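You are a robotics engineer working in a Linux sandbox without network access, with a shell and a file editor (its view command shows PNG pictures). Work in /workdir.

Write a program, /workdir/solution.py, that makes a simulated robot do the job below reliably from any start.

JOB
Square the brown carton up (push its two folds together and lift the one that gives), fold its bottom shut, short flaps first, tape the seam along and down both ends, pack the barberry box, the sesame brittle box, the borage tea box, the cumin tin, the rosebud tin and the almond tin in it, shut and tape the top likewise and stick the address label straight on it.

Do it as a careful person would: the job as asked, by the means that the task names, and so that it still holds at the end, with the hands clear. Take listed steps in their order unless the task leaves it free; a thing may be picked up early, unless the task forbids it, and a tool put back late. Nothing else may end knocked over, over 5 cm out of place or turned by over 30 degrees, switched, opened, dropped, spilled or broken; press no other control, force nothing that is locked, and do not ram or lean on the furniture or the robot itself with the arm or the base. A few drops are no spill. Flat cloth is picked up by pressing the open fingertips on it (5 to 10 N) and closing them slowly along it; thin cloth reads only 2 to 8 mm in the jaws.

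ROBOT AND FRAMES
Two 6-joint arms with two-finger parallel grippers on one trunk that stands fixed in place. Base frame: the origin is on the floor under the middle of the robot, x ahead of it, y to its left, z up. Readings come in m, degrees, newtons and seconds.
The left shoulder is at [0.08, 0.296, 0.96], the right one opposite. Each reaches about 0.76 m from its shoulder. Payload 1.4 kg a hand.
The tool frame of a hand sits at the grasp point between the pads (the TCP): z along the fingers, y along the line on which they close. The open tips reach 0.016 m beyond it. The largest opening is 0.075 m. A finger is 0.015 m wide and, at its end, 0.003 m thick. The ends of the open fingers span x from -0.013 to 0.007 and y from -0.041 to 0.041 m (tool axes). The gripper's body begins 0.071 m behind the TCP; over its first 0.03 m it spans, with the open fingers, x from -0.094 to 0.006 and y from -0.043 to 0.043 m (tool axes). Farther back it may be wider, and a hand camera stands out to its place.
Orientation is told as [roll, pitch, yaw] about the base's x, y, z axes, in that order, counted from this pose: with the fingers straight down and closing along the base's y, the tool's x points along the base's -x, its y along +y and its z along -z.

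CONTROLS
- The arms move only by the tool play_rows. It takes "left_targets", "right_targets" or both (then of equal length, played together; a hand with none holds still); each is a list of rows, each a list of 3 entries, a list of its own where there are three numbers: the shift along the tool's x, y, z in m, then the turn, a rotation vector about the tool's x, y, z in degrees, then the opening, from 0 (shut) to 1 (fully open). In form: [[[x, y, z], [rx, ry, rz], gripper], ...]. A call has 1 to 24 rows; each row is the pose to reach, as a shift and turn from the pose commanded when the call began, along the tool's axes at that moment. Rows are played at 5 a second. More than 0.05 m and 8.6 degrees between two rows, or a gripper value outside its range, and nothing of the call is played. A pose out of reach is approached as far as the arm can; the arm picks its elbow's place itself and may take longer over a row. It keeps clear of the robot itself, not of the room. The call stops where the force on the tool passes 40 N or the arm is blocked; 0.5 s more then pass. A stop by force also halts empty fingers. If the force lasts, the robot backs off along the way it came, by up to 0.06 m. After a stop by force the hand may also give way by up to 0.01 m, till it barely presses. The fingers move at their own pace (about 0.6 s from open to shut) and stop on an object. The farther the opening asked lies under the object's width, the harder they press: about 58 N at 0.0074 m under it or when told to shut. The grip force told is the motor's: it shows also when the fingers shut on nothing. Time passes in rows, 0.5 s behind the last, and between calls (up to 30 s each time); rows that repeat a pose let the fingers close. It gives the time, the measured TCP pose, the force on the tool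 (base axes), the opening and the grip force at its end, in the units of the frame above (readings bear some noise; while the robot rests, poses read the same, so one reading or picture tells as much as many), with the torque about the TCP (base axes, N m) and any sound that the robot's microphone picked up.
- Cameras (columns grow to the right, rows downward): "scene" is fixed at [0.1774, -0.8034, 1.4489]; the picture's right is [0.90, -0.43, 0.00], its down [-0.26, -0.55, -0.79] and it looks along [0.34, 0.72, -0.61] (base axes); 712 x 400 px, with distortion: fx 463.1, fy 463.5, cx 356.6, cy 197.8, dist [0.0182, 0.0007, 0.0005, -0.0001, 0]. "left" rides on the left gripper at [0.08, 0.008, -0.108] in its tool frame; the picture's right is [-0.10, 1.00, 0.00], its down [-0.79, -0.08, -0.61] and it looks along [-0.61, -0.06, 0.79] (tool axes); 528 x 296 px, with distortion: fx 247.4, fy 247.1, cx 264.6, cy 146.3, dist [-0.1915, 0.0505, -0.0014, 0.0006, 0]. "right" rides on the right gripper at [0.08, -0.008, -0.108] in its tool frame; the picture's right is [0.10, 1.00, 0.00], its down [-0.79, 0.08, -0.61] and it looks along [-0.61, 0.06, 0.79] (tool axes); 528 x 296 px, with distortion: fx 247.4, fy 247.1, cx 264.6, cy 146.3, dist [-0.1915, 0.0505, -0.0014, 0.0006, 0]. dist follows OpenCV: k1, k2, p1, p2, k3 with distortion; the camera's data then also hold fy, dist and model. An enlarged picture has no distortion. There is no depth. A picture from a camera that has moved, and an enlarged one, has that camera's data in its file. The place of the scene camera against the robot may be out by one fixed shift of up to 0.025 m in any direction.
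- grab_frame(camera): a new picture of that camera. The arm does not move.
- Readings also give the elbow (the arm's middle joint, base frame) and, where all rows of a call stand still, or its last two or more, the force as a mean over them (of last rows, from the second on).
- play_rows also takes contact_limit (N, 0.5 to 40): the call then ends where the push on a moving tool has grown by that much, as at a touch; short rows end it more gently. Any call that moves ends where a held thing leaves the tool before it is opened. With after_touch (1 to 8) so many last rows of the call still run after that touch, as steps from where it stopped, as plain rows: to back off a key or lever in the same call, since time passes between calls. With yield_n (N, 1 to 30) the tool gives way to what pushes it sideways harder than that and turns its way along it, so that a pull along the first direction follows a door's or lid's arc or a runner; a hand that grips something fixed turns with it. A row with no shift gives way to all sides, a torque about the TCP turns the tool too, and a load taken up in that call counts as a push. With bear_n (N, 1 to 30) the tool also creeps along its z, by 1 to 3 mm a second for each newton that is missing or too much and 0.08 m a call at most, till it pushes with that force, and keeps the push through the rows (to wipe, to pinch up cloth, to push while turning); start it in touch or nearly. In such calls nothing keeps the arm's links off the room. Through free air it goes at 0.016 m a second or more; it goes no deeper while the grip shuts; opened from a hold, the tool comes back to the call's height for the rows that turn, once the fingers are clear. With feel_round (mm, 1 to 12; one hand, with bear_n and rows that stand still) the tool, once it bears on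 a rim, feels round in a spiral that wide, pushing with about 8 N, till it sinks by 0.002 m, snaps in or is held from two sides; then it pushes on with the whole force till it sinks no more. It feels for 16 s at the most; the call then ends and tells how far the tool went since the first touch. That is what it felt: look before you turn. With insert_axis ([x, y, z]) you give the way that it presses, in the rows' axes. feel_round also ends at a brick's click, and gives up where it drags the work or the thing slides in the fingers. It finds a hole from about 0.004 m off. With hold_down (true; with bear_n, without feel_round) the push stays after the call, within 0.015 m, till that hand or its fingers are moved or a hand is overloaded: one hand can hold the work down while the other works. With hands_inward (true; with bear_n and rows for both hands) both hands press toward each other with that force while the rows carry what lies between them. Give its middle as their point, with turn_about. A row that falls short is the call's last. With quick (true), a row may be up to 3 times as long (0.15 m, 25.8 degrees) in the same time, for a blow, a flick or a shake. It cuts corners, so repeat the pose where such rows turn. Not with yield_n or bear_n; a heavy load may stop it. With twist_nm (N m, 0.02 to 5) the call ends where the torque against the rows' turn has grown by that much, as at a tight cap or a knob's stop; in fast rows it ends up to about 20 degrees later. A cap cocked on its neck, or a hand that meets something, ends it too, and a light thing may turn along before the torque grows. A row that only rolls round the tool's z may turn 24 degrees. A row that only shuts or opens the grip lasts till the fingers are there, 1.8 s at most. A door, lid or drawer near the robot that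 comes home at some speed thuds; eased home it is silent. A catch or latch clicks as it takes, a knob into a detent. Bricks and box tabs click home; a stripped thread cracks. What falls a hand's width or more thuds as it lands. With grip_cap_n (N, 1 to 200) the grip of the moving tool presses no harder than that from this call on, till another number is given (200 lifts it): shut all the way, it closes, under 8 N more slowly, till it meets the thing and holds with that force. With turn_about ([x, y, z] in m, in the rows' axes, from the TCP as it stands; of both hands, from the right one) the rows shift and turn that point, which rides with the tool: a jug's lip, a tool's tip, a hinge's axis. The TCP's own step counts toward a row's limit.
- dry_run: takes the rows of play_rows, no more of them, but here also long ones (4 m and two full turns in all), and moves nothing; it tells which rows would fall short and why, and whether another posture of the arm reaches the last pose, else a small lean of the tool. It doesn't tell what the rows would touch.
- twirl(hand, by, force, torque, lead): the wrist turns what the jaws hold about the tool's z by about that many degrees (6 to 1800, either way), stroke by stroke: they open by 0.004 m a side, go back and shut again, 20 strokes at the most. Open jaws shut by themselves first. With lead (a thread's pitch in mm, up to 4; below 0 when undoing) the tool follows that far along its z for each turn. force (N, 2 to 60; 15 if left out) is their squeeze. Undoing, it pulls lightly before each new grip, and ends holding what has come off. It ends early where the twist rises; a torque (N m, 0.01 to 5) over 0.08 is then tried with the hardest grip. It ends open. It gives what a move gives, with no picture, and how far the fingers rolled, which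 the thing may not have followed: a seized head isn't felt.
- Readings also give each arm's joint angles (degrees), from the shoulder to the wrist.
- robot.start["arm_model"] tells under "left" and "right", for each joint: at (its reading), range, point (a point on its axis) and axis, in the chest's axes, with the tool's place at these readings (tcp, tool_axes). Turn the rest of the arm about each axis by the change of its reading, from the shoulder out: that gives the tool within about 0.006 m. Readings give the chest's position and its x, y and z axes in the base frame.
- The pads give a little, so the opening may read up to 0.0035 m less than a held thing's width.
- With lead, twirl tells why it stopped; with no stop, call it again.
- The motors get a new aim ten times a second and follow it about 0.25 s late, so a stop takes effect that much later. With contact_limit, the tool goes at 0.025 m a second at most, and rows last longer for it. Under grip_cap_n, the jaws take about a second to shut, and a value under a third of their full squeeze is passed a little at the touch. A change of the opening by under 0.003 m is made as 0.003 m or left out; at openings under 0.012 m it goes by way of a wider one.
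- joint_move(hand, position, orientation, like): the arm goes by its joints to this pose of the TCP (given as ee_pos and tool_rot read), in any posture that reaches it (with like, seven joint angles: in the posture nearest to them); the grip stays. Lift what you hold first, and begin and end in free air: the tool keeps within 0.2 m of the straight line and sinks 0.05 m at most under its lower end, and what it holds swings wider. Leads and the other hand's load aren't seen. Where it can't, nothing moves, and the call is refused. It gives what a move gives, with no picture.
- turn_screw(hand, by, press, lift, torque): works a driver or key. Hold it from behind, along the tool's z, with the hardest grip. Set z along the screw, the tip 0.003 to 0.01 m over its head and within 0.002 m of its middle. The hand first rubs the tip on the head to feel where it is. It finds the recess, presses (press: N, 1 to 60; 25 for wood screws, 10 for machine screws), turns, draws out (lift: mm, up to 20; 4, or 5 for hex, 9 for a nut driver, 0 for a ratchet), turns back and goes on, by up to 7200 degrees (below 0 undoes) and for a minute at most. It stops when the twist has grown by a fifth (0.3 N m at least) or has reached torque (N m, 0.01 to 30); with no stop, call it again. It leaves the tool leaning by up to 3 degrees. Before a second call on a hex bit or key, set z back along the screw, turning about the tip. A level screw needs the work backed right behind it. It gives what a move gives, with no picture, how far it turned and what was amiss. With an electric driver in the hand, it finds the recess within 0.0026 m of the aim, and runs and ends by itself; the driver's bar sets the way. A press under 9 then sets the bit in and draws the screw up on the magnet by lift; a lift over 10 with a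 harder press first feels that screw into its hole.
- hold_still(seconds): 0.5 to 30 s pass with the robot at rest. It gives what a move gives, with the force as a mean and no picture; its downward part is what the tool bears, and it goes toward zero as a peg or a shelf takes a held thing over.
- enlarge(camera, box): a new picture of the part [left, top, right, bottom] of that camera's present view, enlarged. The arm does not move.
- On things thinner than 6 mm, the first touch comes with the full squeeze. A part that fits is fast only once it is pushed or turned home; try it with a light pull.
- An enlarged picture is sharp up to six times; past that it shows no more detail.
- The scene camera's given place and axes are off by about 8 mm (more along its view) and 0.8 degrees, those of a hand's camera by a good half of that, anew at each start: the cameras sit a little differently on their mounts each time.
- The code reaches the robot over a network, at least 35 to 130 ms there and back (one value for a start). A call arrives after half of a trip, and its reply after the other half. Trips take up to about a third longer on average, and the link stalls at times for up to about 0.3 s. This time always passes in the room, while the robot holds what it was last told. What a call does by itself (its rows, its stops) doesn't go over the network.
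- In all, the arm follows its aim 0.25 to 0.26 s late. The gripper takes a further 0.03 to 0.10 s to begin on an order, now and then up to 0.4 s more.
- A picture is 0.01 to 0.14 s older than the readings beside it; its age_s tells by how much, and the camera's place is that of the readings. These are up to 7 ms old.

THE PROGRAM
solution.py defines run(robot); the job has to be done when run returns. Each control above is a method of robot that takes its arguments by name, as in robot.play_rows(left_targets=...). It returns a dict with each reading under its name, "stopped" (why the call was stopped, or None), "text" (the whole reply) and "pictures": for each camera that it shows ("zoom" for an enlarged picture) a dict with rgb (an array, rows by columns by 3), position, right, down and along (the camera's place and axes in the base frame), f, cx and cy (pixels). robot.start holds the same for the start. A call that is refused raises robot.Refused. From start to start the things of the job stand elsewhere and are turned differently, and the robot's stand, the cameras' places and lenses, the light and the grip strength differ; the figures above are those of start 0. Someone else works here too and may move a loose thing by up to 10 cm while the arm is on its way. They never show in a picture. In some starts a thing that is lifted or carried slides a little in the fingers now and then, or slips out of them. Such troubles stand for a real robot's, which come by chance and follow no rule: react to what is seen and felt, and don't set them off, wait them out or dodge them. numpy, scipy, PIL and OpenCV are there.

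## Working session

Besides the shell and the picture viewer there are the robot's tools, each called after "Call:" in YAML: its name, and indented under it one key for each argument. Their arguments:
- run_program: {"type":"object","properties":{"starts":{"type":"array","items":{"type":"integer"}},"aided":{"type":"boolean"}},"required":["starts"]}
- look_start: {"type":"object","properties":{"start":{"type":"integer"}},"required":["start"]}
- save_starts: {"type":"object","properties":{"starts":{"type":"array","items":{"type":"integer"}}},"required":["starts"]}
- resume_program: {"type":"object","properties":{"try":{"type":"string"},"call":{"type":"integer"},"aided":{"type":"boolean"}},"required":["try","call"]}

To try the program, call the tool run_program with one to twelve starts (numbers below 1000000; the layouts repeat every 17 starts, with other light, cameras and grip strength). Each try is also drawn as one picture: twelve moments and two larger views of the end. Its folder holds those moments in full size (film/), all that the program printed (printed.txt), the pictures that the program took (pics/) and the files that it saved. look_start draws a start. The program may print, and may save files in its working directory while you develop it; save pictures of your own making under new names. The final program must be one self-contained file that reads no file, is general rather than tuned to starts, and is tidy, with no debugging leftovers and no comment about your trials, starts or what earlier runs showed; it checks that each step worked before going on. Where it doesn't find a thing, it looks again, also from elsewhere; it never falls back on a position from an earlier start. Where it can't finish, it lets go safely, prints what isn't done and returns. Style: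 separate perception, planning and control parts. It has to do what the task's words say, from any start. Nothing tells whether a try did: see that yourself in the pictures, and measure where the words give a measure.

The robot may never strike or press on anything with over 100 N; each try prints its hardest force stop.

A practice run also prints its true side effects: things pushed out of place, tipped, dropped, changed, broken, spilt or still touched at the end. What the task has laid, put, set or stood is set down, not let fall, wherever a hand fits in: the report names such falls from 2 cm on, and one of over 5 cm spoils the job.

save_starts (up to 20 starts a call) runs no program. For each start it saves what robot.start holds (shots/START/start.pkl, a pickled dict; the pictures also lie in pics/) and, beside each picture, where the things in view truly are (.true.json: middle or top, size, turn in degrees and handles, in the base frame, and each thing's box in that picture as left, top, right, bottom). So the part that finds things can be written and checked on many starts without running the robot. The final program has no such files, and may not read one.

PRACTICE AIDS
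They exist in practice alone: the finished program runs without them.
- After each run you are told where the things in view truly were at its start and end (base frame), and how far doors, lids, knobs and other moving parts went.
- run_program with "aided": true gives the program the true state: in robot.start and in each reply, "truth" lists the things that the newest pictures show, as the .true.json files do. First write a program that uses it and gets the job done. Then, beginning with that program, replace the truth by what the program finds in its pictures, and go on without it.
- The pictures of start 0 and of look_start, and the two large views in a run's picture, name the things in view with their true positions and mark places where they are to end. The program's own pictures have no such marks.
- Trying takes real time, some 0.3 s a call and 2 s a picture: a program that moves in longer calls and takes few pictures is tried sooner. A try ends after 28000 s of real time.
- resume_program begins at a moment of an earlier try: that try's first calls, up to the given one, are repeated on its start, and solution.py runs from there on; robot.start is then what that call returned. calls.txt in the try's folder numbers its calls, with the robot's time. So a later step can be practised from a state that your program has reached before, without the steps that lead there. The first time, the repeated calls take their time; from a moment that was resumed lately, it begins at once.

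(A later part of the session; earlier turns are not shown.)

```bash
        hands, carton, other = self.hands, self.world.carton, OTHER[hand]
        anchor, last, width = hands.aims[other].pose, 126 if carton.foot else 135, 0.041
        offset = carton.v * ((tips_of(hands.aims[hand].pose) - tips_of(flap_pinch(carton, hand, -1))) @ carton.v)

        def fold(angles, width, share=1.0):
            aims = [short_fold(carton, hand, a, width, share * np.interp(a, (0, 14, 90), (0, 4.5, 7))) for a in angles]
            hands.move(0.008, {hand: width / FULL_OPENING},
                       **{hand: [Aim(shifted(aim.pose, offset), aim.force, aim.point) for aim in aims],
                          other: [Aim(anchor, -vec(*aim.force[:2], 4)) for aim in aims]})
            log('fold', hand, angles[-1], mm(hands.lag(hand)), mm(hands.lag(other)))  #D

        fold((6, 12), 0)
        fold((18,), 0.019)
        fold((30, 45, 60, 75), width)
        width *= not carton.foot
        fold((80, 90, 105), width)
        fold((120, last), width)
        short = hands.lag(hand) @ unit(hands.aims[hand].force)
        fold((110, 90, 70, 50, 35), width, 0)
        hands.move(**{hand: self.way_in(hand, hands.aims[hand].pose)[0], other: anchor})
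        if short > 0.02:
            raise Trouble(f"the {hand} short flap is caught")
        self.world.carton = carton.but(**{hand: 75})

    def fold_shorts(self):
        hands, world = self.hands, self.world
        self.hold_square()
        self.fold_short("left")
        grip = back_pinch(world.carton)
        hands.arrive(0.035, left=[shifted(backed(grip, 0.045), Z * 0.02), backed(grip, 0.02), grip])
        hands.take_hold("flap", FLAP_READING, 200, "left")
        self.fold_short("right")
        hands.park("right")
        steps = carton_way(world.carton, *LONG_SPOT, 10)
        hands.move(0.012, left=[Aim(back_pinch(c), Z * 0.8) for c in steps] + [back_pinch(steps[-1])])
        hands.settle("left", within=0.003)
        world.carton = steps[-1]
        self.eyes.view_from("right", world.carton.centre, 0.36)
        self.glance(3 * (not world.carton.foot) + 0.1)

    def fold_longs(self):
        """Fold the long flaps over the short ones; the left hand is left holding both."""
        hands, carton = self.hands, self.world.carton
        span = short_span(carton)
        hands.travel("right", backed(span, 0.1), FULL_OPENING)
        hands.move(right=backed(span, 0.04))
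        hands.settle("right")
        hands.move(0.008, right=Aim(span, -Z * 2))
        hands.move(0.006, left=[Aim(back_pinch(carton, angle), -Z * 5) for angle in (10, 20, 30, 41)])
        log('twisted', mm(hands.lag('left')), mm(hands.lag('right')))  #D
        hands.move(right=backed(span, 0.1))
        hands.move(0.006, {"right": 0}, left=Aim(back_pinch(carton, 58), -Z * 5), right=backed(span, 0.1))
        hands.move(right=[backed(long_push(carton, "back", 55).pose, 0.04), long_push(carton, "back", 52).pose])
        hands.move(0.006, right=long_push(carton, "back", 58, 7))
        hands.set_grip(left=0.016)
        hands.move(0.012, left=[back_pinch(carton, 58), backed(back_pinch(carton, 58), 0.05)])
        hands.move(0.006, right=[long_push(carton, "back", angle, force) for angle, force in ((70, 8), (82, 9), (90, 12))])
        log('back down', mm(hands.lag('right')))  #D
        press = back_press(carton, 18, 0)
        hands.move(grips={"left": 0}, left=[shifted(hands.aims["left"].pose, Z * 0.03), shifted(press, Z * 0.04), press])
        hands.move(0.008, left=Aim(press, -Z * 18), right=long_push(carton, "back", 90))
        hands.move(right=backed(hands.aims["right"].pose, 0.1))
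        self.world.carton = carton = carton.but(left=90, right=90, back=90)
        self.fold_front(press)

    def fold_front(self, press):
        hands, carton = self.hands, self.world.carton
        start, force = long_push(carton, "front", 0).pose, 0.0
        hands.arrive(0, right=[shifted(start, Z * 0.02 - carton.v * 0.04), shifted(start, -carton.v * 0.012)])
        for angle in (0, 8, 16, 26, 36, 48, 60, 72, 84, 90):
            force += 3 if angle == 8 else 1.5 * (8 < angle < 30)
            aim = long_push(carton, "front", angle, force)
            hands.move(0.008, right=aim, left=Aim(press, -vec(*aim.force[:2] * 0.7, 18)))
            short = -hands.lag("right") @ carton.on_flap("front", angle, 0)[1]
            log('front', angle, round(force, 1), mm(short), mm(hands.lag('right')))  #D
            force = np.clip(force + short * 350, 2, 14) if angle else 0
        if short > 0.012:
            raise Trouble("the front flap does not go down")
        hands.move(0.008, right=long_push(carton, "front", 90, 11), left=Aim(press, -Z * 13))
        hands.move(0.008, {"left": 0.6}, left=Aim(back_press(carton, 18, 0.045), -Z * 12, tips_of(press)))
        hands.move(0.008, left=Aim(back_press(carton, 0, 0.045), -Z * 16))
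        hands.move(0.008, left=Aim(back_press(carton, 0, 0.045), -Z * 21), right=long_push(carton, "front", 90))
        hands.move(right=backed(hands.aims["right"].pose, 0.1))
        self.world.carton = carton.but(front=90)
        log('spanned', mm(hands.lag('left')))  #D


class Gun(Work):
    """The tape gun."""

    OPENING = 0.06

    def grip_ease(self, place, grip):
        return self.ease({"right": self.way_in("right", place @ grip)}, self.OPENING, GUN, "carton", enough=0.012)

    def take(self, grip):
        self.eyes.seek(GUN, "right")
        if self.grip_ease(self.world.places[GUN], grip) <= 0:
            raise Trouble("there is no room to take the tape gun")
        self.pick(GUN, lambda: ("right", grip, grip), HANDLE_READING, self.OPENING, 200, GUN_WEIGHT)

    def lay(self, place):
        self.put("right", place, HANDLE_READING, self.OPENING)

    def crosswise_place(self):
        """A place, clear of the work, where the gun can be taken both ways round."""
        world, room = self.world, Goods.work_room()
        others, shape = Obstacles(world.solids(GUN)[1:]), balls_of(SHAPES[GUN])[::3]
        options = []
        for x, y, skew in itertools.product(np.arange(0.24, 0.6, 0.02), np.arange(-0.66, -0.16, 0.02), (75, 90, 105, -75, -90, -105)):
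            axes = turn(Z, heading(vec(x, y, 0) - ARM_BASE["right"]) + skew)
            place = pose(vec(x, y, TABLE + GUN_HEIGHT) - axes @ vec(-0.2, 0.034, 0), axes)
            footing = world.room_on_table(apply(place, [(0, 0, 0), (-0.17, 0, 0), (-0.17, 0.09, 0), (-0.1, 0.1, 0)]))
            if footing > 0:
                balls = put(place, shape)
                options.append((min(footing + 0.01, others.distance(balls), balls_apart(balls, room) + 0.01, 0.04) - abs(abs(skew) - 90) * 1e-4, place))
        options = sorted((option for option in options if option[0] > 0.008), key=lambda option: -option[0])
        return best_of(options, lambda o: min(o[0] / 0.03, *[self.grip_ease(o[1], grip) for grip in (CARRYING_GRIP, TAPING_GRIP)]),
                       "the tape gun", 0.9)[1]

    def lay_crosswise(self):
        if self.grip_ease(self.world.places[GUN], TAPING_GRIP) < 0.3:
            place = self.crosswise_place()
            self.take(CARRYING_GRIP)
            self.lay(place)

    def put_back(self):
        self.take(CARRYING_GRIP)
        self.lay(self.world.gun_home)

    def roll(self, row, left=None):
        """Bring the roller to a row of the track, making up for how far it lagged across its push."""
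        hands, carton = self.hands, self.world.carton
        gun, force = gun_at(carton, *row[:3]), carton.u * row[3] - Z * row[4]
        normal = unit(force) if force.any() else force
        self.drift -= normal * (self.drift @ normal)
        gun = shifted(gun, self.felt + self.drift)
        hands.move(0.007, right=Aim(gun @ inverse(hands.held["right"].place), force, gun[:3, 3]), **({"left": left(force)} if left else {}))
        lag = hands.lag("right") - self.drift
        self.drift = np.clip(self.drift + 0.4 * (lag - normal * (lag @ normal)), -0.015, 0.015)
        log('roll', mm(row[:2]), row[2:], mm([lag @ carton.u, lag @ carton.v, lag[2]]), *hands.sounds[-1:])  #D
        hands.sounds.append('')  #D
        return lag

    def tape(self):
        """With the left hand on the long flaps, run the tape up one end, along the seam and down the other end."""
        hands, carton = self.hands, self.world.carton
        self.take(TAPING_GRIP)
        rest = self.world.places.get(GUN, self.last_place)
        first, second = tape_track()
        self.drift, self.felt, span = np.zeros(3), np.zeros(3), hands.aims["left"].pose
        hands.travel("right", gun_at(carton, -SEAM_END - 0.025, -0.02, 0) @ TAPING_GRIP)
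        for _ in range(2):
            self.roll((-SEAM_END - 0.012, -TAB, 0, 0, 0))
        for row in first:
            self.roll(row, lambda force: Aim(span, -vec(*force[:2] * 0.7, 21 - row[4] * 0.6)))
        anchor = lid_anchor(carton)
        hands.move(0.01, left=[span, shifted(span, Z * 0.04)])
        hands.move(grips={"left": 0}, left=[shifted(span, Z * 0.05 + carton.v * 0.08), shifted(anchor, Z * 0.04 + carton.v * 0.02), anchor])
        for row in second:
            self.roll(row, lambda force: Aim(anchor, -vec(*force[:2] * 0.7, 14)))
        hands.sounds.clear()
        for lean in range(46, 15, -6):
            self.roll(cutting(lean))
            if any("snap" in sound for sound in hands.sounds):
                break
        self.roll((SEAM_END + 0.025, -TAB, lean, 0, 0), lambda force: anchor)
        hands.move(left=shifted(anchor, Z * 0.05), right=gun_at(carton, SEAM_END + 0.03, 0.04, lean) @ TAPING_GRIP)
        hands.park("left")
        self.lay(rest)


class Shut(Work):
    """The carton with its upper end taped."""

    def look(self):
        Flaps(self.hands, self.eyes).look()

    def clamp(self, rows, half, force, lift):
        """Take the carton between the fingertips, lead them through rows of (point, heading, pitch), and let go."""
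        hands = self.hands

        def aims(row, spare=0.0, force=0.0, lift=0.0):
            return {hand: Aim(p, -SIDE[hand] * level(row[1]) * force + Z * lift) for hand, p in wall_pushers(*row, half, spare).items()}

        hands.arrive(0, **{hand: [aims(rows[0], spare)[hand].pose for spare in (0.035, 0.008)] for hand in HANDS})
        hands.move(0.008, **aims(rows[0], 0, force))
        hands.move(0.011, **{hand: [aims(row, 0, force, lift)[hand] for row in rows[1:]] for hand in HANDS})
        log('clamp', [mm(hands.lag(h)) for h in HANDS])  #D
        hands.move(0.008, **aims(rows[-1], 0, force, -1))
        hands.move(0.01, **aims(rows[-1], 0.03))

    def turn_over(self):
        """Tip the carton on to its far end, and from there on to its taped bottom."""
        self.look()
        carton = self.world.carton
        self.clamp(quarter_turn(vec(*(carton.centre + carton.u * 0.02)[:2], 0), heading(carton.u) - 90, (0.42, 0), (0.13, 0.12), (55, -17)), 0.079, 7, 1)
        self.world.carton = None
        self.clamp(quarter_turn(vec(0.406, 0, 0), 90, (0.42, 0), (0.075, 0.11), (52, -20)), 0.079, 7, 1)
        self.world.carton = Carton.standing(0.413, 0, 0, foot=90)
        self.hands.move(**{hand: shifted(self.hands.aims[hand].pose, SIDE[hand] * Y * 0.04 + Z * 0.02) for hand in HANDS})
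        Flaps(self.hands, self.eyes).look(flaps=(5, 5, 5, 5))

    def push_aside(self):
        self.look()
        steps = carton_way(self.world.carton, *LABEL_SPOT, 6)
        self.clamp([(c.centre + Z * 0.01, heading(c.u) - 90, 20) for c in steps], 0.079, 9, 1.5)
        self.world.carton = steps[-1]
        self.look()


class Label(Work):
    def stick(self):
        hands, world = self.hands, self.world
        self.eyes.seek(LABEL, "right")
        feeder, carton = world.places[LABEL], world.carton
        place = lying(*(carton.lid() + carton.v * 0.026)[:2], wrap(heading(carton.u), 180), carton.lid()[2] + 0.001)

        def ease(side):
            grip = feeder @ label_grip(side)
            return self.ease({"right": [backed(grip, 0.04), grip, label_lowered(place, side, 0.09), label_lowered(place, side, 0)]},
                             0.034, LABEL, "carton", enough=0.01)

        side = best_of((1, -1), ease, "taking the label")
        grip, away = feeder @ label_grip(side), feeder[:3, 0]
        hands.arrive(0.034, right=[shifted(grip, Z * 0.01 - away * 0.05), shifted(grip, -away * 0.025), grip])
        hands.set_grip(200, right=0)
        hands.move(0.008, right=shifted(grip, Z * 0.07 - away * 0.05))
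        hands.move(right=shifted(grip, Z * 0.13 - away * 0.05))
        hands.travel("right", label_lowered(place, side, 0.1))
        hands.settle("right")
        hands.move(0.008, right=[label_lowered(place, side, height) for height in (0.06, 0.045, 0.03, 0.015, 0)])
        press = label_press(place, 0.03)
        hands.arrive(0.03, left=[shifted(press, Z * 0.05), shifted(press, Z * 0.008)])
        hands.move(0.008, left=Aim(press, -Z * 12))
        leave = label_lowered(place, side, 0.003, 30)
        hands.move(right=leave)
        hands.set_grip(right=0.009)
        hands.move(0.005, right=shifted(leave, -place[:3, 0] * 0.07))
        hands.move(right=shifted(leave, Z * 0.04 - place[:3, 0] * 0.09))
        for along in (0.047, 0.01, -0.015, -0.043):
            hands.move(left=[press, shifted(press, Z * 0.02)])
            press = label_press(place, along)
            hands.move(left=[shifted(press, Z * 0.02), press])
            hands.move(0.008, left=Aim(press, -Z * 10))
        hands.move(left=[press, shifted(press, Z * 0.05)])


def survey(hands, eyes):
    for hand in HANDS:
        hands.resync(hand)
    hands.park(*HANDS)
    eyes.survey(eyes.tour())
    hands.world.gun_home = hands.world.places.get(GUN)


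def steps_of(hands, eyes):
    goods, flat, flaps, gun, shut, label = (kind(hands, eyes) for kind in (Goods, Flat, Flaps, Gun, Shut, Label))
    names = list(BERTHS)

    def packing(names):
        return [(f"pack the {name}", functools.partial(goods.pack, name)) for name in names]

    def closing(end):
        return [(f"fold the short {end} flaps", flaps.fold_shorts), (f"fold the long {end} flaps", flaps.fold_longs), (f"tape the {end}", gun.tape)]

    return [("look over the table", functools.partial(survey, hands, eyes)), ("make room", goods.clear),
            ("square the carton", flat.square), ("stand the carton up", flat.stand_up), ("lay the tape gun ready", gun.lay_crosswise),
            *closing("bottom"), ("turn the carton over", shut.turn_over), ("set the carton for packing", lambda: flaps.lead(*PACKING_SPOT)),
            *packing(names[:2]), ("turn the carton round", flaps.turn_round), *packing(names[2:]), *closing("top"),
            ("set the carton for the label", shut.push_aside), ("put the tape gun back", gun.put_back), ("stick the label on", label.stick),
            ("take the hands clear", lambda: hands.park(*HANDS))]
E
python3 - <<'E'
s=open('src/i_work.py').read()
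s=s.replace('''        self.take(TAPING_GRIP)
        rest = self.world.places.get(GUN, self.last_place)
''','''        rest = self.take(TAPING_GRIP)
''').replace('''        self.pick(GUN, lambda: ("right", grip, grip), HANDLE_READING, self.OPENING, 200, GUN_WEIGHT)
''','''        place = self.world.places[GUN]
        self.pick(GUN, lambda: ("right", grip, grip), HANDLE_READING, self.OPENING, 200, GUN_WEIGHT)
        return place
''').replace('''    def pinches(self''','''    def turn_round(self):
        carton = self.world.carton
        self.world.carton = Carton.standing(*carton.centre[:2], heading(-carton.u), foot=90)
        self.lead(*PACKING_SPOT)

    def pinches(self''')
open('src/i_work.py','w').write(s)
E
cat > dev/dry.py <<'E'
# offline kinematic rehearsal: python3 dev/dry.py FROM TO layouts...
exec(open('dev/lib.py').read())
import traceback
VERB=os.environ.get('V')
def log(*a):
    if VERB and a[0] in VERB.split(','): print('   ',*a)
WARN=[]
def caller():
    f=[x for x in traceback.extract_stack() if 'work.py' in x.filename or 'job.py' in x.filename]
    return '>'.join(f'{x.name}:{x.lineno}' for x in f[-2:])
def play(s,rows,grips=None,**o):
    s.grip.update(grips or {}); s.calls+=1
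    for h in rows:
        s.ordered[h]=rows[h][-1]; arm=s.arms[h]; q=arm.reading(s.aims[h].pose,s.loads(h,s.aims[h])); s.angles[h]=q; s.sense[h]*=0
        s.reply[h+'_grip_width']=s.held[h] and s.reply[h+'_grip_width'] or s.grip[h]*.075
Hands.play=play
_move=Hands.move
def move(s,step=.02,grips=None,options=None,**paths):
    P={h:[s.aims[h].pose]+[(a.pose if isinstance(a,Aim) else a) for a in (w if isinstance(w,list) else [w])] for h,w in paths.items()}
    n=max(map(len,P.values())); P={h:w+w[-1:]*(n-len(w)) for h,w in P.items()}; O=Obstacles(s.world.solids('carton')[1:]); res={}
    for k in range(n-1):
      for t in(.5,1):
        B={h:s.balls(h) for h in HANDS}
        for h in P:
            q,m=s.arms[h].joints(blend(P[h][k],P[h][k+1],t)); B[h]=arm_balls(s.arms[h],q,s.width(h),s.held[h] and s.held[h].balls)
            O=Obstacles(s.world.solids('carton',*[n for n,p in s.world.places.items() if n!=LABEL and gap(p,s.aims[h].pose)[0]<(.3 if n==GUN and 'put' in caller()+'put'*('pick' in caller()) else .11 if 'put' in caller() or 'pick' in caller() else 0)]+[LABEL]*('stick' in caller()))[1:])
            for key,v,lim in(('reach',m,2),('body',BODY_OBSTACLES.distance(B[h][:-LINK_BALLS])*1e3,5),('things',O.distance(B[h])*1e3,4)):
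                if v<lim: res[h[0]+key]=min(res.get(h[0]+key,99),round(v))
        d=balls_apart(*B.values())*1e3
        if d<10: res['arms']=min(res.get('arms',99),round(d))
    if res: WARN.append((caller(),res))
    _move(s,step,grips,options,**paths)
Hands.move=move
Hands.settle=lambda s,*a,**k:None
def hold(s,what,t,sq,*hs):
    for h in hs: s.reply[h+'_grip_width']=t; s.grip[h]=0
Hands.take_hold=hold; Hands.check_hold=lambda *a:None
Eyes.view=Eyes.scene_at=lambda *a,**k:None; Eyes.spot=lambda *a:True; Eyes.fit_carton=lambda *a:None
a,b=int(sys.argv[1]),int(sys.argv[2]); ims=[]
for n in map(int,sys.argv[3:] or range(17)):
    H,E=load(f'dev/w{n}.pkl' if a==1 else f'/tmp/dry{n}_{a}.pkl')[:2]; W=H.world; H.calls=0; out=[]; T=time.time()
    if a==1: W.packed=[]; W.gun_home=W.places[GUN]
    for k,(name,step) in list(enumerate(steps_of(H,E)))[a:b]:
        WARN.clear(); t=time.time()
        try: step()
        except Trouble as e: out.append(f'  FAIL {k} {name}: {e} @'+'>'.join(f'{x.name}:{x.lineno}' for x in traceback.extract_tb(e.__traceback__)[1:])); break
        finally:
            d={}
            for c,r in WARN:
                for key,v in r.items(): d[c,key]=min(v,d.get((c,key),99))
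            if d: out.append(f'  {k}: '+'; '.join(f'{c} {key} {v}' for (c,key),v in d.items()))
            if time.time()-t>15: out.append(f'  {k} took {time.time()-t:.0f}')
        dump((H,E),f'/tmp/dry{n}_{k+1}.pkl')
    print(n,f'{time.time()-T:.0f}s calls',H.calls,*out,sep='\n' if 0 else ' ',flush=True); ims.append(topmap(W,text=str(n),k=230))
sheet(ims,4)
E
V=fetch,slide,lead timeout 550 python3 dev/dry.py 1 30 13
```

```text
    fetch barberry box left 1.0 [0.365 0.525] 0.05
    fetch sesame brittle box left 1.0 [0.515 0.5  ] 0.048
    fetch borage tea box left 0.8099685825882063 [0.59 0.4 ] 0.046
    slide 7 ((25, 38), (0, 0), 0.075) [0.44  0.14  0.742]
13 4s calls 61   FAIL 3 stand the carton up: the left hand cannot reach where it is needed @stand_up:292>arrive:173>travel:159>order:107
```

```bash
cd /workdir; ls; wc -l src/*.py dev/dry.py dev/harness.py dev/lib.py; cat dev/b.sh; cat dev/harness.py; cat dev/dry.py
```

```text
__pycache__
dev
pics
runs
shots
solution.py
src
start0
view
   251 src/a_geom.py
   211 src/b_things.py
   446 src/c_see.py
   176 src/d_plan.py
   250 src/e_moves.py
   198 src/f_control.py
   185 src/g_eyes.py
   301 src/h_work.py
   354 src/i_work.py
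    55 dev/dry.py
    41 dev/harness.py
    40 dev/lib.py
  2508 total
#!/bin/bash
cd /workdir; cat src/*.py dev/harness.py "$@" > solution.py; python3 -m py_compile solution.py


# ---- development harness
import pickle, builtins, base64, zlib, traceback, time
np.set_printoptions(precision=4, suppress=True, linewidth=170)
_log = open('log.txt', 'w')
TRUTH = {}
class Proxy:
    def __init__(s, robot): s._r = robot; s.Refused = robot.Refused; s.start = robot.start; s.clock = robot.start.get('clock', 0); s.note(s.start)
    def note(s, r):
        for t in r.pop('truth', []): TRUTH[t['name']] = t
        s.clock = r.get('clock', s.clock); return r
    def __getattr__(s, n): return lambda **k: s.note(getattr(s._r, n)(**k))
    def __reduce__(s): return (int, ())
ROBOT = None
def log(*a): builtins.print(f'[{ROBOT.clock:.0f}]', *a, file=_log, flush=True)
def mm(v): return np.round(np.asarray(v) * 1000, 1)
def dump(x, name):
    import io
    class P(pickle.Pickler):
        def persistent_id(s, o): return o.__name__ if isinstance(o, type) and globals().get(o.__name__) is o and o.__module__ == __name__ else None
    b = io.BytesIO(); P(b).dump(x); open(name, 'wb').write(b.getvalue())
def undump(data):
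    import io
    class U(pickle.Unpickler):
        def persistent_load(s, n): return globals()[n]
    return U(io.BytesIO(data)).load()
def tname(n): return {GUN:'red tape gun','carton':'brown carton'}.get(n,n)
def errs(W,T,names=None):
    out=[]
    for n in names or (*GOODS,GUN,LABEL,'carton'):
        t=T.get(tname(n))
        if n=='carton':
            if W.carton is None: out.append('carton MISSING'); continue
            p=W.carton.wall('front')[0]; y=heading(W.carton.u)-180
        elif n not in W.places: out.append(n[:4]+' MISSING'); continue
        else: P=W.places[n]; p=apply(P,(-.1425,.0515,0)) if n==GUN else P[:3,3]; y=heading(P[:3,0])-90*(n==LABEL)
        if t: out.append(f"{n[:4]} {mm(p-t['centre'])[0]:.0f},{mm(p-t['centre'])[1]:.0f}"+('' if 'tin' in n else f",{wrap(y-t['yaw'],180):.1f}d"))
    return ' | '.join(out)
def slim(E):
    v=E.overview; v.rgb=v.rgb[:0].reshape(0,v.rgb.shape[1],3); v.open=None; v.classes=0
# offline kinematic rehearsal: python3 dev/dry.py FROM TO layouts...
exec(open('dev/lib.py').read())
import traceback
VERB=os.environ.get('V')
def log(*a):
    if VERB and a[0] in VERB.split(','): print('   ',*a)
WARN=[]
def caller():
    f=[x for x in traceback.extract_stack() if 'work.py' in x.filename or 'job.py' in x.filename]
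    return '>'.join(f'{x.name}:{x.lineno}' for x in f[-2:])
def play(s,rows,grips=None,**o):
    s.grip.update(grips or {}); s.calls+=1
    for h in rows:
        s.ordered[h]=rows[h][-1]; arm=s.arms[h]; q=arm.reading(s.aims[h].pose,s.loads(h,s.aims[h])); s.angles[h]=q; s.sense[h]*=0
        s.reply[h+'_grip_width']=s.held[h] and s.reply[h+'_grip_width'] or s.grip[h]*.075
Hands.play=play
_move=Hands.move
def move(s,step=.02,grips=None,options=None,**paths):
    P={h:[s.aims[h].pose]+[(a.pose if isinstance(a,Aim) else a) for a in (w if isinstance(w,list) else [w])] for h,w in paths.items()}
    n=max(map(len,P.values())); P={h:w+w[-1:]*(n-len(w)) for h,w in P.items()}; O=Obstacles(s.world.solids('carton')[1:]); res={}
    for k in range(n-1):
      for t in(.5,1):
        B={h:s.balls(h) for h in HANDS}
        for h in P:
            q,m=s.arms[h].joints(blend(P[h][k],P[h][k+1],t)); B[h]=arm_balls(s.arms[h],q,s.width(h),s.held[h] and s.held[h].balls)
            O=Obstacles(s.world.solids('carton',*[n for n,p in s.world.places.items() if n!=LABEL and gap(p,s.aims[h].pose)[0]<(.3 if n==GUN and 'put' in caller()+'put'*('pick' in caller()) else .11 if 'put' in caller() or 'pick' in caller() else 0)]+[LABEL]*('stick' in caller()))[1:])
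            for key,v,lim in(('reach',m,2),('body',BODY_OBSTACLES.distance(B[h][:-LINK_BALLS])*1e3,5),('things',O.distance(B[h])*1e3,4)):
                if v<lim: res[h[0]+key]=min(res.get(h[0]+key,99),round(v))
        d=balls_apart(*B.values())*1e3
        if d<10: res['arms']=min(res.get('arms',99),round(d))
    if res: WARN.append((caller(),res))
    _move(s,step,grips,options,**paths)
Hands.move=move
Hands.settle=lambda s,*a,**k:None
def hold(s,what,t,sq,*hs):
    for h in hs: s.reply[h+'_grip_width']=t; s.grip[h]=0
Hands.take_hold=hold; Hands.check_hold=lambda *a:None
Eyes.view=Eyes.scene_at=lambda *a,**k:None; Eyes.spot=lambda *a:True; Eyes.fit_carton=lambda *a:None
a,b=int(sys.argv[1]),int(sys.argv[2]); ims=[]
for n in map(int,sys.argv[3:] or range(17)):
    H,E=load(f'dev/w{n}.pkl' if a==1 else f'/tmp/dry{n}_{a}.pkl')[:2]; W=H.world; H.calls=0; out=[]; T=time.time()
    if a==1: W.packed=[]; W.gun_home=W.places[GUN]
    for k,(name,step) in list(enumerate(steps_of(H,E)))[a:b]:
        WARN.clear(); t=time.time()
        try: step()
        except Trouble as e: out.append(f'  FAIL {k} {name}: {e} @'+'>'.join(f'{x.name}:{x.lineno}' for x in traceback.extract_tb(e.__traceback__)[1:])); break
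        finally:
            d={}
            for c,r in WARN:
                for key,v in r.items(): d[c,key]=min(v,d.get((c,key),99))
            if d: out.append(f'  {k}: '+'; '.join(f'{c} {key} {v}' for (c,key),v in d.items()))
            if time.time()-t>15: out.append(f'  {k} took {time.time()-t:.0f}')
        dump((H,E),f'/tmp/dry{n}_{k+1}.pkl')
    print(n,f'{time.time()-T:.0f}s calls',H.calls,*out,sep='\n' if 0 else ' ',flush=True); ims.append(topmap(W,text=str(n),k=230))
sheet(ims,4)
```

```bash
cd /workdir; cat src/h_work.py
```

```text
# ======================================================================================
# The job, piece by piece
# ======================================================================================

class Work:
    """What all pieces of the job share."""

    def __init__(self, hands, eyes):
        self.hands, self.eyes, self.world = hands, eyes, hands.world

    def ease(self, ways, width, *without, enough=0.02, carried=None):
        """How comfortably the hands take their poses among the things on the table."""
        return ease_of(self.hands.arms, ways, self.world.solids(*without)[1:], width, enough, carried)

    def way_in(self, hand, p, by=0.075):
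        return way_in(self.hands.arms[hand], p, by)

    def pick(self, name, plan, width, opening, squeeze, weight):
        """Take a loose thing. plan() gives the hand, the grip, and the pose to close in, both in the thing's frame."""
        hands, places = self.hands, self.world.places
        for _ in range(4):
            hand, grip, closing = plan()
            planned = places[name]
            hands.travel(hand, self.way_in(hand, planned @ closing)[0], opening)
            if not self.eyes.spot(name, [self.eyes.view(hand)]):
                self.eyes.seek(name, hand)
            elif gap(planned @ closing, places[name] @ closing)[0] < 0.012:
                break
        else:
            raise Trouble(f"the {name} does not stay in place")
        way = self.way_in(hand, places[name] @ closing)
        hands.move(**{hand: way})
        hands.settle(hand)
        hands.take_hold(name, width, squeeze, hand)
        hands.held[hand] = Held(name, inverse(grip), weight, GUN_MIDDLE * (name == GUN))
        lifted = shifted(places.pop(name) @ grip, Z * 0.02)
        hands.move(**{hand: [lifted, self.way_in(hand, lifted, 0.055)[0]]})
        hands.check_hold(name, width, hand)
        return hand

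    def put(self, hand, place, width, opening):
        """Set what a hand holds down on the table."""
        hands, held = self.hands, self.hands.held[hand]
        way = self.way_in(hand, place @ inverse(held.place))
        hands.arrive(None, **{hand: way[:2] + [shifted(way[2], Z * 0.006)]})
        hands.check_hold(held.name, width, hand)
        hands.held[hand], self.world.places[held.name] = None, place
        hands.move(0.006, **{hand: Aim(way[2], -Z * 0.5)})
        hands.set_grip(**{hand: opening})
        hands.move(**{hand: way[::-1]})


class Goods(Work):
    """The boxes and tins."""

    SQUEEZE, WEIGHT = 14, 0.7

    def clear(self):
        """Set the goods that are in the way, or hard to get at, where they can be packed from."""
        world, flat = self.world, Flat(self.hands, self.eyes)
        reserved = np.vstack([flat.swept(), self.work_room()])
        pending = [name for name in GOODS if name in world.places and (
            Obstacles(solids_of(name, world.places[name])).distance(reserved) < 0.015 or not self.packable(name, world.places[name], True))]
        while pending:
            name = best_of(pending, lambda name: self.plan_fetch(name, reserved)[0], "the goods", 0.6)
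            self.fetch(name, reserved)
            pending.remove(name)

    @staticmethod
    def work_room():
        spots = (SHORT_SPOT, LONG_SPOT, PACKING_SPOT)
        return np.array([(x, y, TABLE + 0.02, 0.155) for x, y, _ in spots])

    def opening(self, name):
        return min(FULL_OPENING, width_of(name) + 0.022)

    def grip_ease(self, name, hand, p, alone=False):
        without = list(GOODS) if alone else [name]
        return self.ease({hand: self.way_in(hand, p)}, self.opening(name), *without, "carton", enough=0.012)

    def packing_spin(self, name, place, alone=False):
        """The ease of the best packing grip on a good at a place, and that grip's spin."""
        return max((self.grip_ease(name, "left", place @ packing_grip(name, spin), alone), spin) for spin in spins_of(name))

    def packable(self, name, place, alone=False):
        return self.packing_spin(name, place, alone)[0] > 0.5

    def free_places(self, name, reserved):
        """Places on the table's left part, the roomiest and handiest first."""
        world = self.world
        others = Obstacles(world.solids(name)[1:])
        options = []
        for x, y in itertools.product(np.arange(0.24, 0.6, 0.025), np.arange(0.2, 0.7, 0.025)):
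            point = vec(x, y, TABLE + GOODS[name].half[2])
            ball, radial = np.r_[point, GOODS[name].half[0]][None], point - ARM_BASE["left"]
            room = min(balls_apart(ball, reserved) * 3 - 0.045, others.distance(ball), world.room_on_table(point) * 2 - 0.07)
            if room > 0.02:
                cost = abs(np.linalg.norm(radial[:2]) - 0.38) * 0.2 - min(room, 0.055)
                options += [(cost + abs(skew) * 0.0003, lying(x, y, heading(radial) + 90 + skew, point[2])) for skew in (0, 25, -25)]
        return [place for _, place in sorted(options, key=lambda option: option[0])]

    def plan_fetch(self, name, reserved):
        """Ease, hand, grip, closing pose and new place for moving a good."""
        place, targets, best = self.world.places[name], self.free_places(name, reserved)[:45], (0, None, None, None, None)
        targets = list(itertools.islice((t for t in targets if self.packable(name, t)), 8))
        for (grip, closing), hand in itertools.product(fetching_grips(name), HANDS):
            first = self.grip_ease(name, hand, place @ closing)
            for target, spin in itertools.product(targets if first > best[0] else (), spins_of(name)):
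                turned = target @ pose(axes=turn(Z, spin))
                ease = min(first, self.grip_ease(name, hand, turned @ grip))
                if ease > best[0]:
                    best = ease, hand, grip, closing, turned
                if ease == first:
                    break
            if best[0] > 0.7:
                break
        return best

    def fetch(self, name, reserved):
        plans = []

        def plan():
            plans.append(best_of([self.plan_fetch(name, reserved)], lambda found: found[0], f"the {name}"))
            return plans[-1][1:4]

        hand = self.pick(name, plan, width_of(name), self.opening(name), self.SQUEEZE, self.WEIGHT)
        log('fetch', name, hand, plans[-1][0], plans[-1][4][:2, 3], self.hands.width(hand))  #D
        self.put(hand, plans[-1][4], width_of(name), self.opening(name))

    def pack(self, name):
        world, hands = self.world, self.hands
        self.eyes.seek(name, "left")
        if not self.packable(name, world.places[name]):
            self.fetch(name, self.work_room())

        def plan():
            ease, spin = self.packing_spin(name, world.places[name])
            if ease <= 0:
                raise Trouble(f"there is no room to take the {name}")
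            return "left", packing_grip(name, spin), packing_grip(name, spin)

        self.pick(name, plan, width_of(name), self.opening(name), self.SQUEEZE, self.WEIGHT)
        arm = hands.arms["left"]
        hands.travel("left", way_into_carton(arm, world.carton, name)[0])
        way = way_into_carton(arm, world.carton, name)
        hands.move(left=way[1])
        hands.settle("left")
        hands.move(left=way[2:])
        hands.check_hold(name, width_of(name), "left")
        log('packed', name, mm(hands.lag('left')), hands.width('left'))  #D
        hands.set_grip(left=width_of(name) + 0.006)
        hands.held["left"] = None
        world.packed.append(name)
        hands.move(left=way[::-1])


class Flat(Work):
    """From the flat carton to a tube that stands."""

    def look(self, shear=None, doubt=0.5):
        eyes = self.eyes
        eyes.carton_on_side(eyes.views_of_carton(*HANDS) + [eyes.scene_at(self.world.carton.centre, 0.2)], shear, doubt)

    def plan_lift(self, carton, without):
        """The ease, hand and lean for standing a squared carton up."""
        def ease(hand, lean):
            grip = lifting_grip(carton, hand, lean)
            way = [shifted(grip, carton.up * 0.04 + Z * 0.012), grip] + standing_up(carton, hand, lean)
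            return self.ease({hand: way}, FULL_OPENING, "carton", *without, enough=0.01) - abs(lean - 30) * 0.005

        return max((ease(hand, lean) - 0.05 * (hand == "left"), hand, lean) for hand in HANDS for lean in (30, 40, 50))

    def spot(self):
        """Where the flat carton is to be squared."""
        now = self.world.carton
        x, y = now.wall("front")[0][:2]

        def ease(carton):
            poses = [fold_pushers(carton, angle=angle, spare=spare) for angle, spare in ((0, 0.02), (50, 0), (105, 0))]
            pushing = self.ease({hand: [p[hand] for p in poses] for hand in HANDS}, 0, "carton", *GOODS, enough=0.012)
            return min(pushing, self.plan_lift(carton.but(shear=53), GOODS)[0] + 0.3) if pushing > 0 else pushing

        places = sorted(itertools.product((0.44, 0.46), np.arange(0, 0.27, 0.02)), key=lambda p: math.hypot(p[0] - x, p[1] - y))
        options = [now] * bool(0.43 < x < 0.47 and abs(heading(now.u) - 90) < 8) + [Carton.on_side(*p, 90, 2) for p in places]
        return best_of(options, ease, "squaring the carton", 0.8)

    @staticmethod
    def sliding(start, goal):
        """Steps of the flat carton: first to its left, then round and on."""
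        a, b = (vec(*c.wall("front")[0][:2], heading(c.u)) for c in (start, goal))
        aside = vec(a[0], max(a[1], b[1]), a[2])
        return [Carton.on_side(*values, 2) for values in (a, *between(a, aside, 2), *between(aside, b, 4))]

    def swept(self):
        """Balls that fill the room which the flat carton and the left hand will need."""
        steps = self.sliding(self.world.carton, self.spot())
        hand = [put(fold_pushers(c, spare=0.02)["left"], hand_balls(0)) for c in (steps[0], steps[-1])]
        return np.vstack([balls_of(c.solids()) for c in steps[::2]] + hand)

    def pushing_plan(self, steps):
        """The fold_pushers' settings for as many of the steps as can be made in one go."""
        styles = sorted(itertools.product((38, 25, 12), (0, 20, -15, 35)), key=lambda style: abs(style[0] - 38) + abs(style[1]))
        for count in range(len(steps), 1, -1):
            def ease(hand, offset, lean, pitch):
                poses = [fold_pushers(c, (lean, lean), (pitch, pitch), offset, spare=0.012)[hand] for c in steps[:count]]
                return self.ease({hand: poses}, 0, "carton", enough=0.012) - (abs(lean - 38) + abs(pitch)) * 0.004

            plans = [(offset, [max((ease(hand, offset, *style), *style) for style in styles) for hand in HANDS])
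                     for offset in (0, 0.04, -0.04, 0.075, -0.075, 0.11, -0.11)]
            offset, (left, right) = max(plans, key=lambda plan: min(plan[1])[0] - abs(plan[0]))
            if min(left, right)[0] > 0.15:
                return steps[:count], ((left[1], right[1]), (left[2], right[2]), offset)
        raise Trouble("there is no room for the hands at the carton's folds")

    def reach_folds(self, *style):
        """Bring the fingertips to the folds, and tell by how much higher than thought they find the table."""
        hands = self.hands
        near = fold_pushers(self.world.carton, *style, spare=0.013)
        hands.arrive(0, **{hand: self.way_in(hand, near[hand], 0.06) for hand in HANDS})
        hands.move(0.005, **{hand: Aim(shifted(p, Z * (TABLE + 0.001 - tips_of(p)[2])), -Z * 4) for hand, p in near.items()})
        rise = {hand: Z * np.clip(-hands.lag(hand)[2], -0.008, 0.008) for hand in HANDS}
        hands.move(0.005, **{hand: shifted(near[hand], rise[hand]) for hand in HANDS})
        hands.settle(*HANDS, within=0.0008)
        log('rise', mm([r[2] for r in rise.values()]), [mm(hands.lag(h)) for h in HANDS])  #D
        return rise

    def slide(self):
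        hands = self.hands
        for _ in range(5):
            self.look()
            goal = self.spot()
            if gap(goal.place, self.world.carton.place)[0] < 0.012 and gap(goal.place, self.world.carton.place)[1] < 6:
                return
            steps, style = self.pushing_plan(self.sliding(self.world.carton, goal))
            log('slide', len(steps), style, goal.wall('front')[0])  #D
            rise = self.reach_folds(*style)

            def aims(carton, force, spare=0.0):
                return {hand: Aim(shifted(p, rise[hand]), -SIDE[hand] * carton.u * force)
                        for hand, p in fold_pushers(carton, *style, spare=spare).items()}

            hands.move(0.006, **aims(steps[0], 5))
            hands.move(0.012, **{hand: [aims(c, 5)[hand] for c in steps] for hand in HANDS})
            hands.move(0.008, **aims(steps[-1], 0, 0.012))
            self.world.carton = steps[-1]
            hands.move(**{hand: self.way_in(hand, hands.aims[hand].pose, 0.06)[0] for hand in HANDS})
        raise Trouble("the carton does not slide into place")

    def square(self):
        """Push the folds together, lift the right one, and lead it over beyond square."""
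        self.slide()
        hands, carton = self.hands, self.world.carton
        rise = self.reach_folds()

        def push(angle, force, step=0.005):
            poses = fold_pushers(carton, angle=angle)
            line = unit(tips_of(poses["right"]) - tips_of(poses["left"])) if angle > 45 else Z * 0.06 - carton.u
            hands.move(step, left=Aim(shifted(poses["left"], rise["left"]), force * (vec(*line[:2], -0.06) if angle <= 45 else -carton.u * 0.75 - Z * 0.25)),
                       right=Aim(shifted(poses["right"], rise["right"]), force * (vec(*-line[:2], 0.06) if angle <= 45 else -line)))
            span = np.linalg.norm(tips_of(hands.pose("left")) - tips_of(hands.pose("right")))
            log('push', angle, force, mm(span), mm(hands.lag('left')), mm(hands.lag('right')))  #D
            return span

        flat = push(0, 6)
        for angle, force in ((8, 6), (8, 12), (9, 17), (13, 18)):
            push(angle, force)
        for force in (15, 20, 24, 28):
            if push(20, force) < flat - 0.004:
                break
        push(30, 8)
        if push(45, 5) > flat - 0.015:
            push(0, 5, 0.01)
            raise Trouble("the carton does not open")
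        for angle in (55, 66, 77, 88, 97, 104):
            push(angle, 4, 0.009)
        left, right = (hands.aims[hand].pose for hand in HANDS)
        hands.move(0.008, left=left, right=shifted(right, (Z - carton.u) * 0.03))
        self.world.carton = Carton.on_side(*carton.wall("front")[0][:2], heading(carton.u), 55)
        hands.move(left=self.way_in("left", left)[0], right=relaxed(hands.arms["right"], shifted(right, Z * 0.03 - carton.u * 0.13)))
        self.look(doubt=15)
        if self.world.carton.shear < 35:
            raise Trouble("the carton fell flat again")

    def stand_up(self):
        """Lift the tube by its upper bottom flap, until it stands bottom up."""
        hands, carton = self.hands, self.world.carton
        _, hand, lean = self.plan_lift(carton, ())
        hands.park(OTHER[hand])
        grip = lifting_grip(carton, hand, lean)
        hands.arrive(FULL_OPENING, **{hand: [shifted(grip, carton.up * 0.055 + Z * 0.02), shifted(grip, carton.up * 0.02 + Z * 0.006), grip]})
        hands.move(0.005, {hand: 0}, {"grip_cap_n": 25}, **{hand: shifted(grip, Z * 0.012)})
        hands.take_hold("flap", FLAP_READING, 25, hand)
        way = standing_up(carton, hand, lean)
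        hands.move(0.012, **{hand: way})
        hands.check_hold("flap", FLAP_READING, hand)
        centre = way[-1][:3, 3] + carton.up * 0.075 * sind(carton.shear) + carton.u * 0.075 * cosd(carton.shear)
        self.world.carton = Carton.standing(*centre[:2], heading(carton.u), carton.shear)
        hands.set_grip(**{hand: 0.04})
        hands.move(**{hand: self.way_in(hand, way[-1], 0.065)[1::-1]})
```

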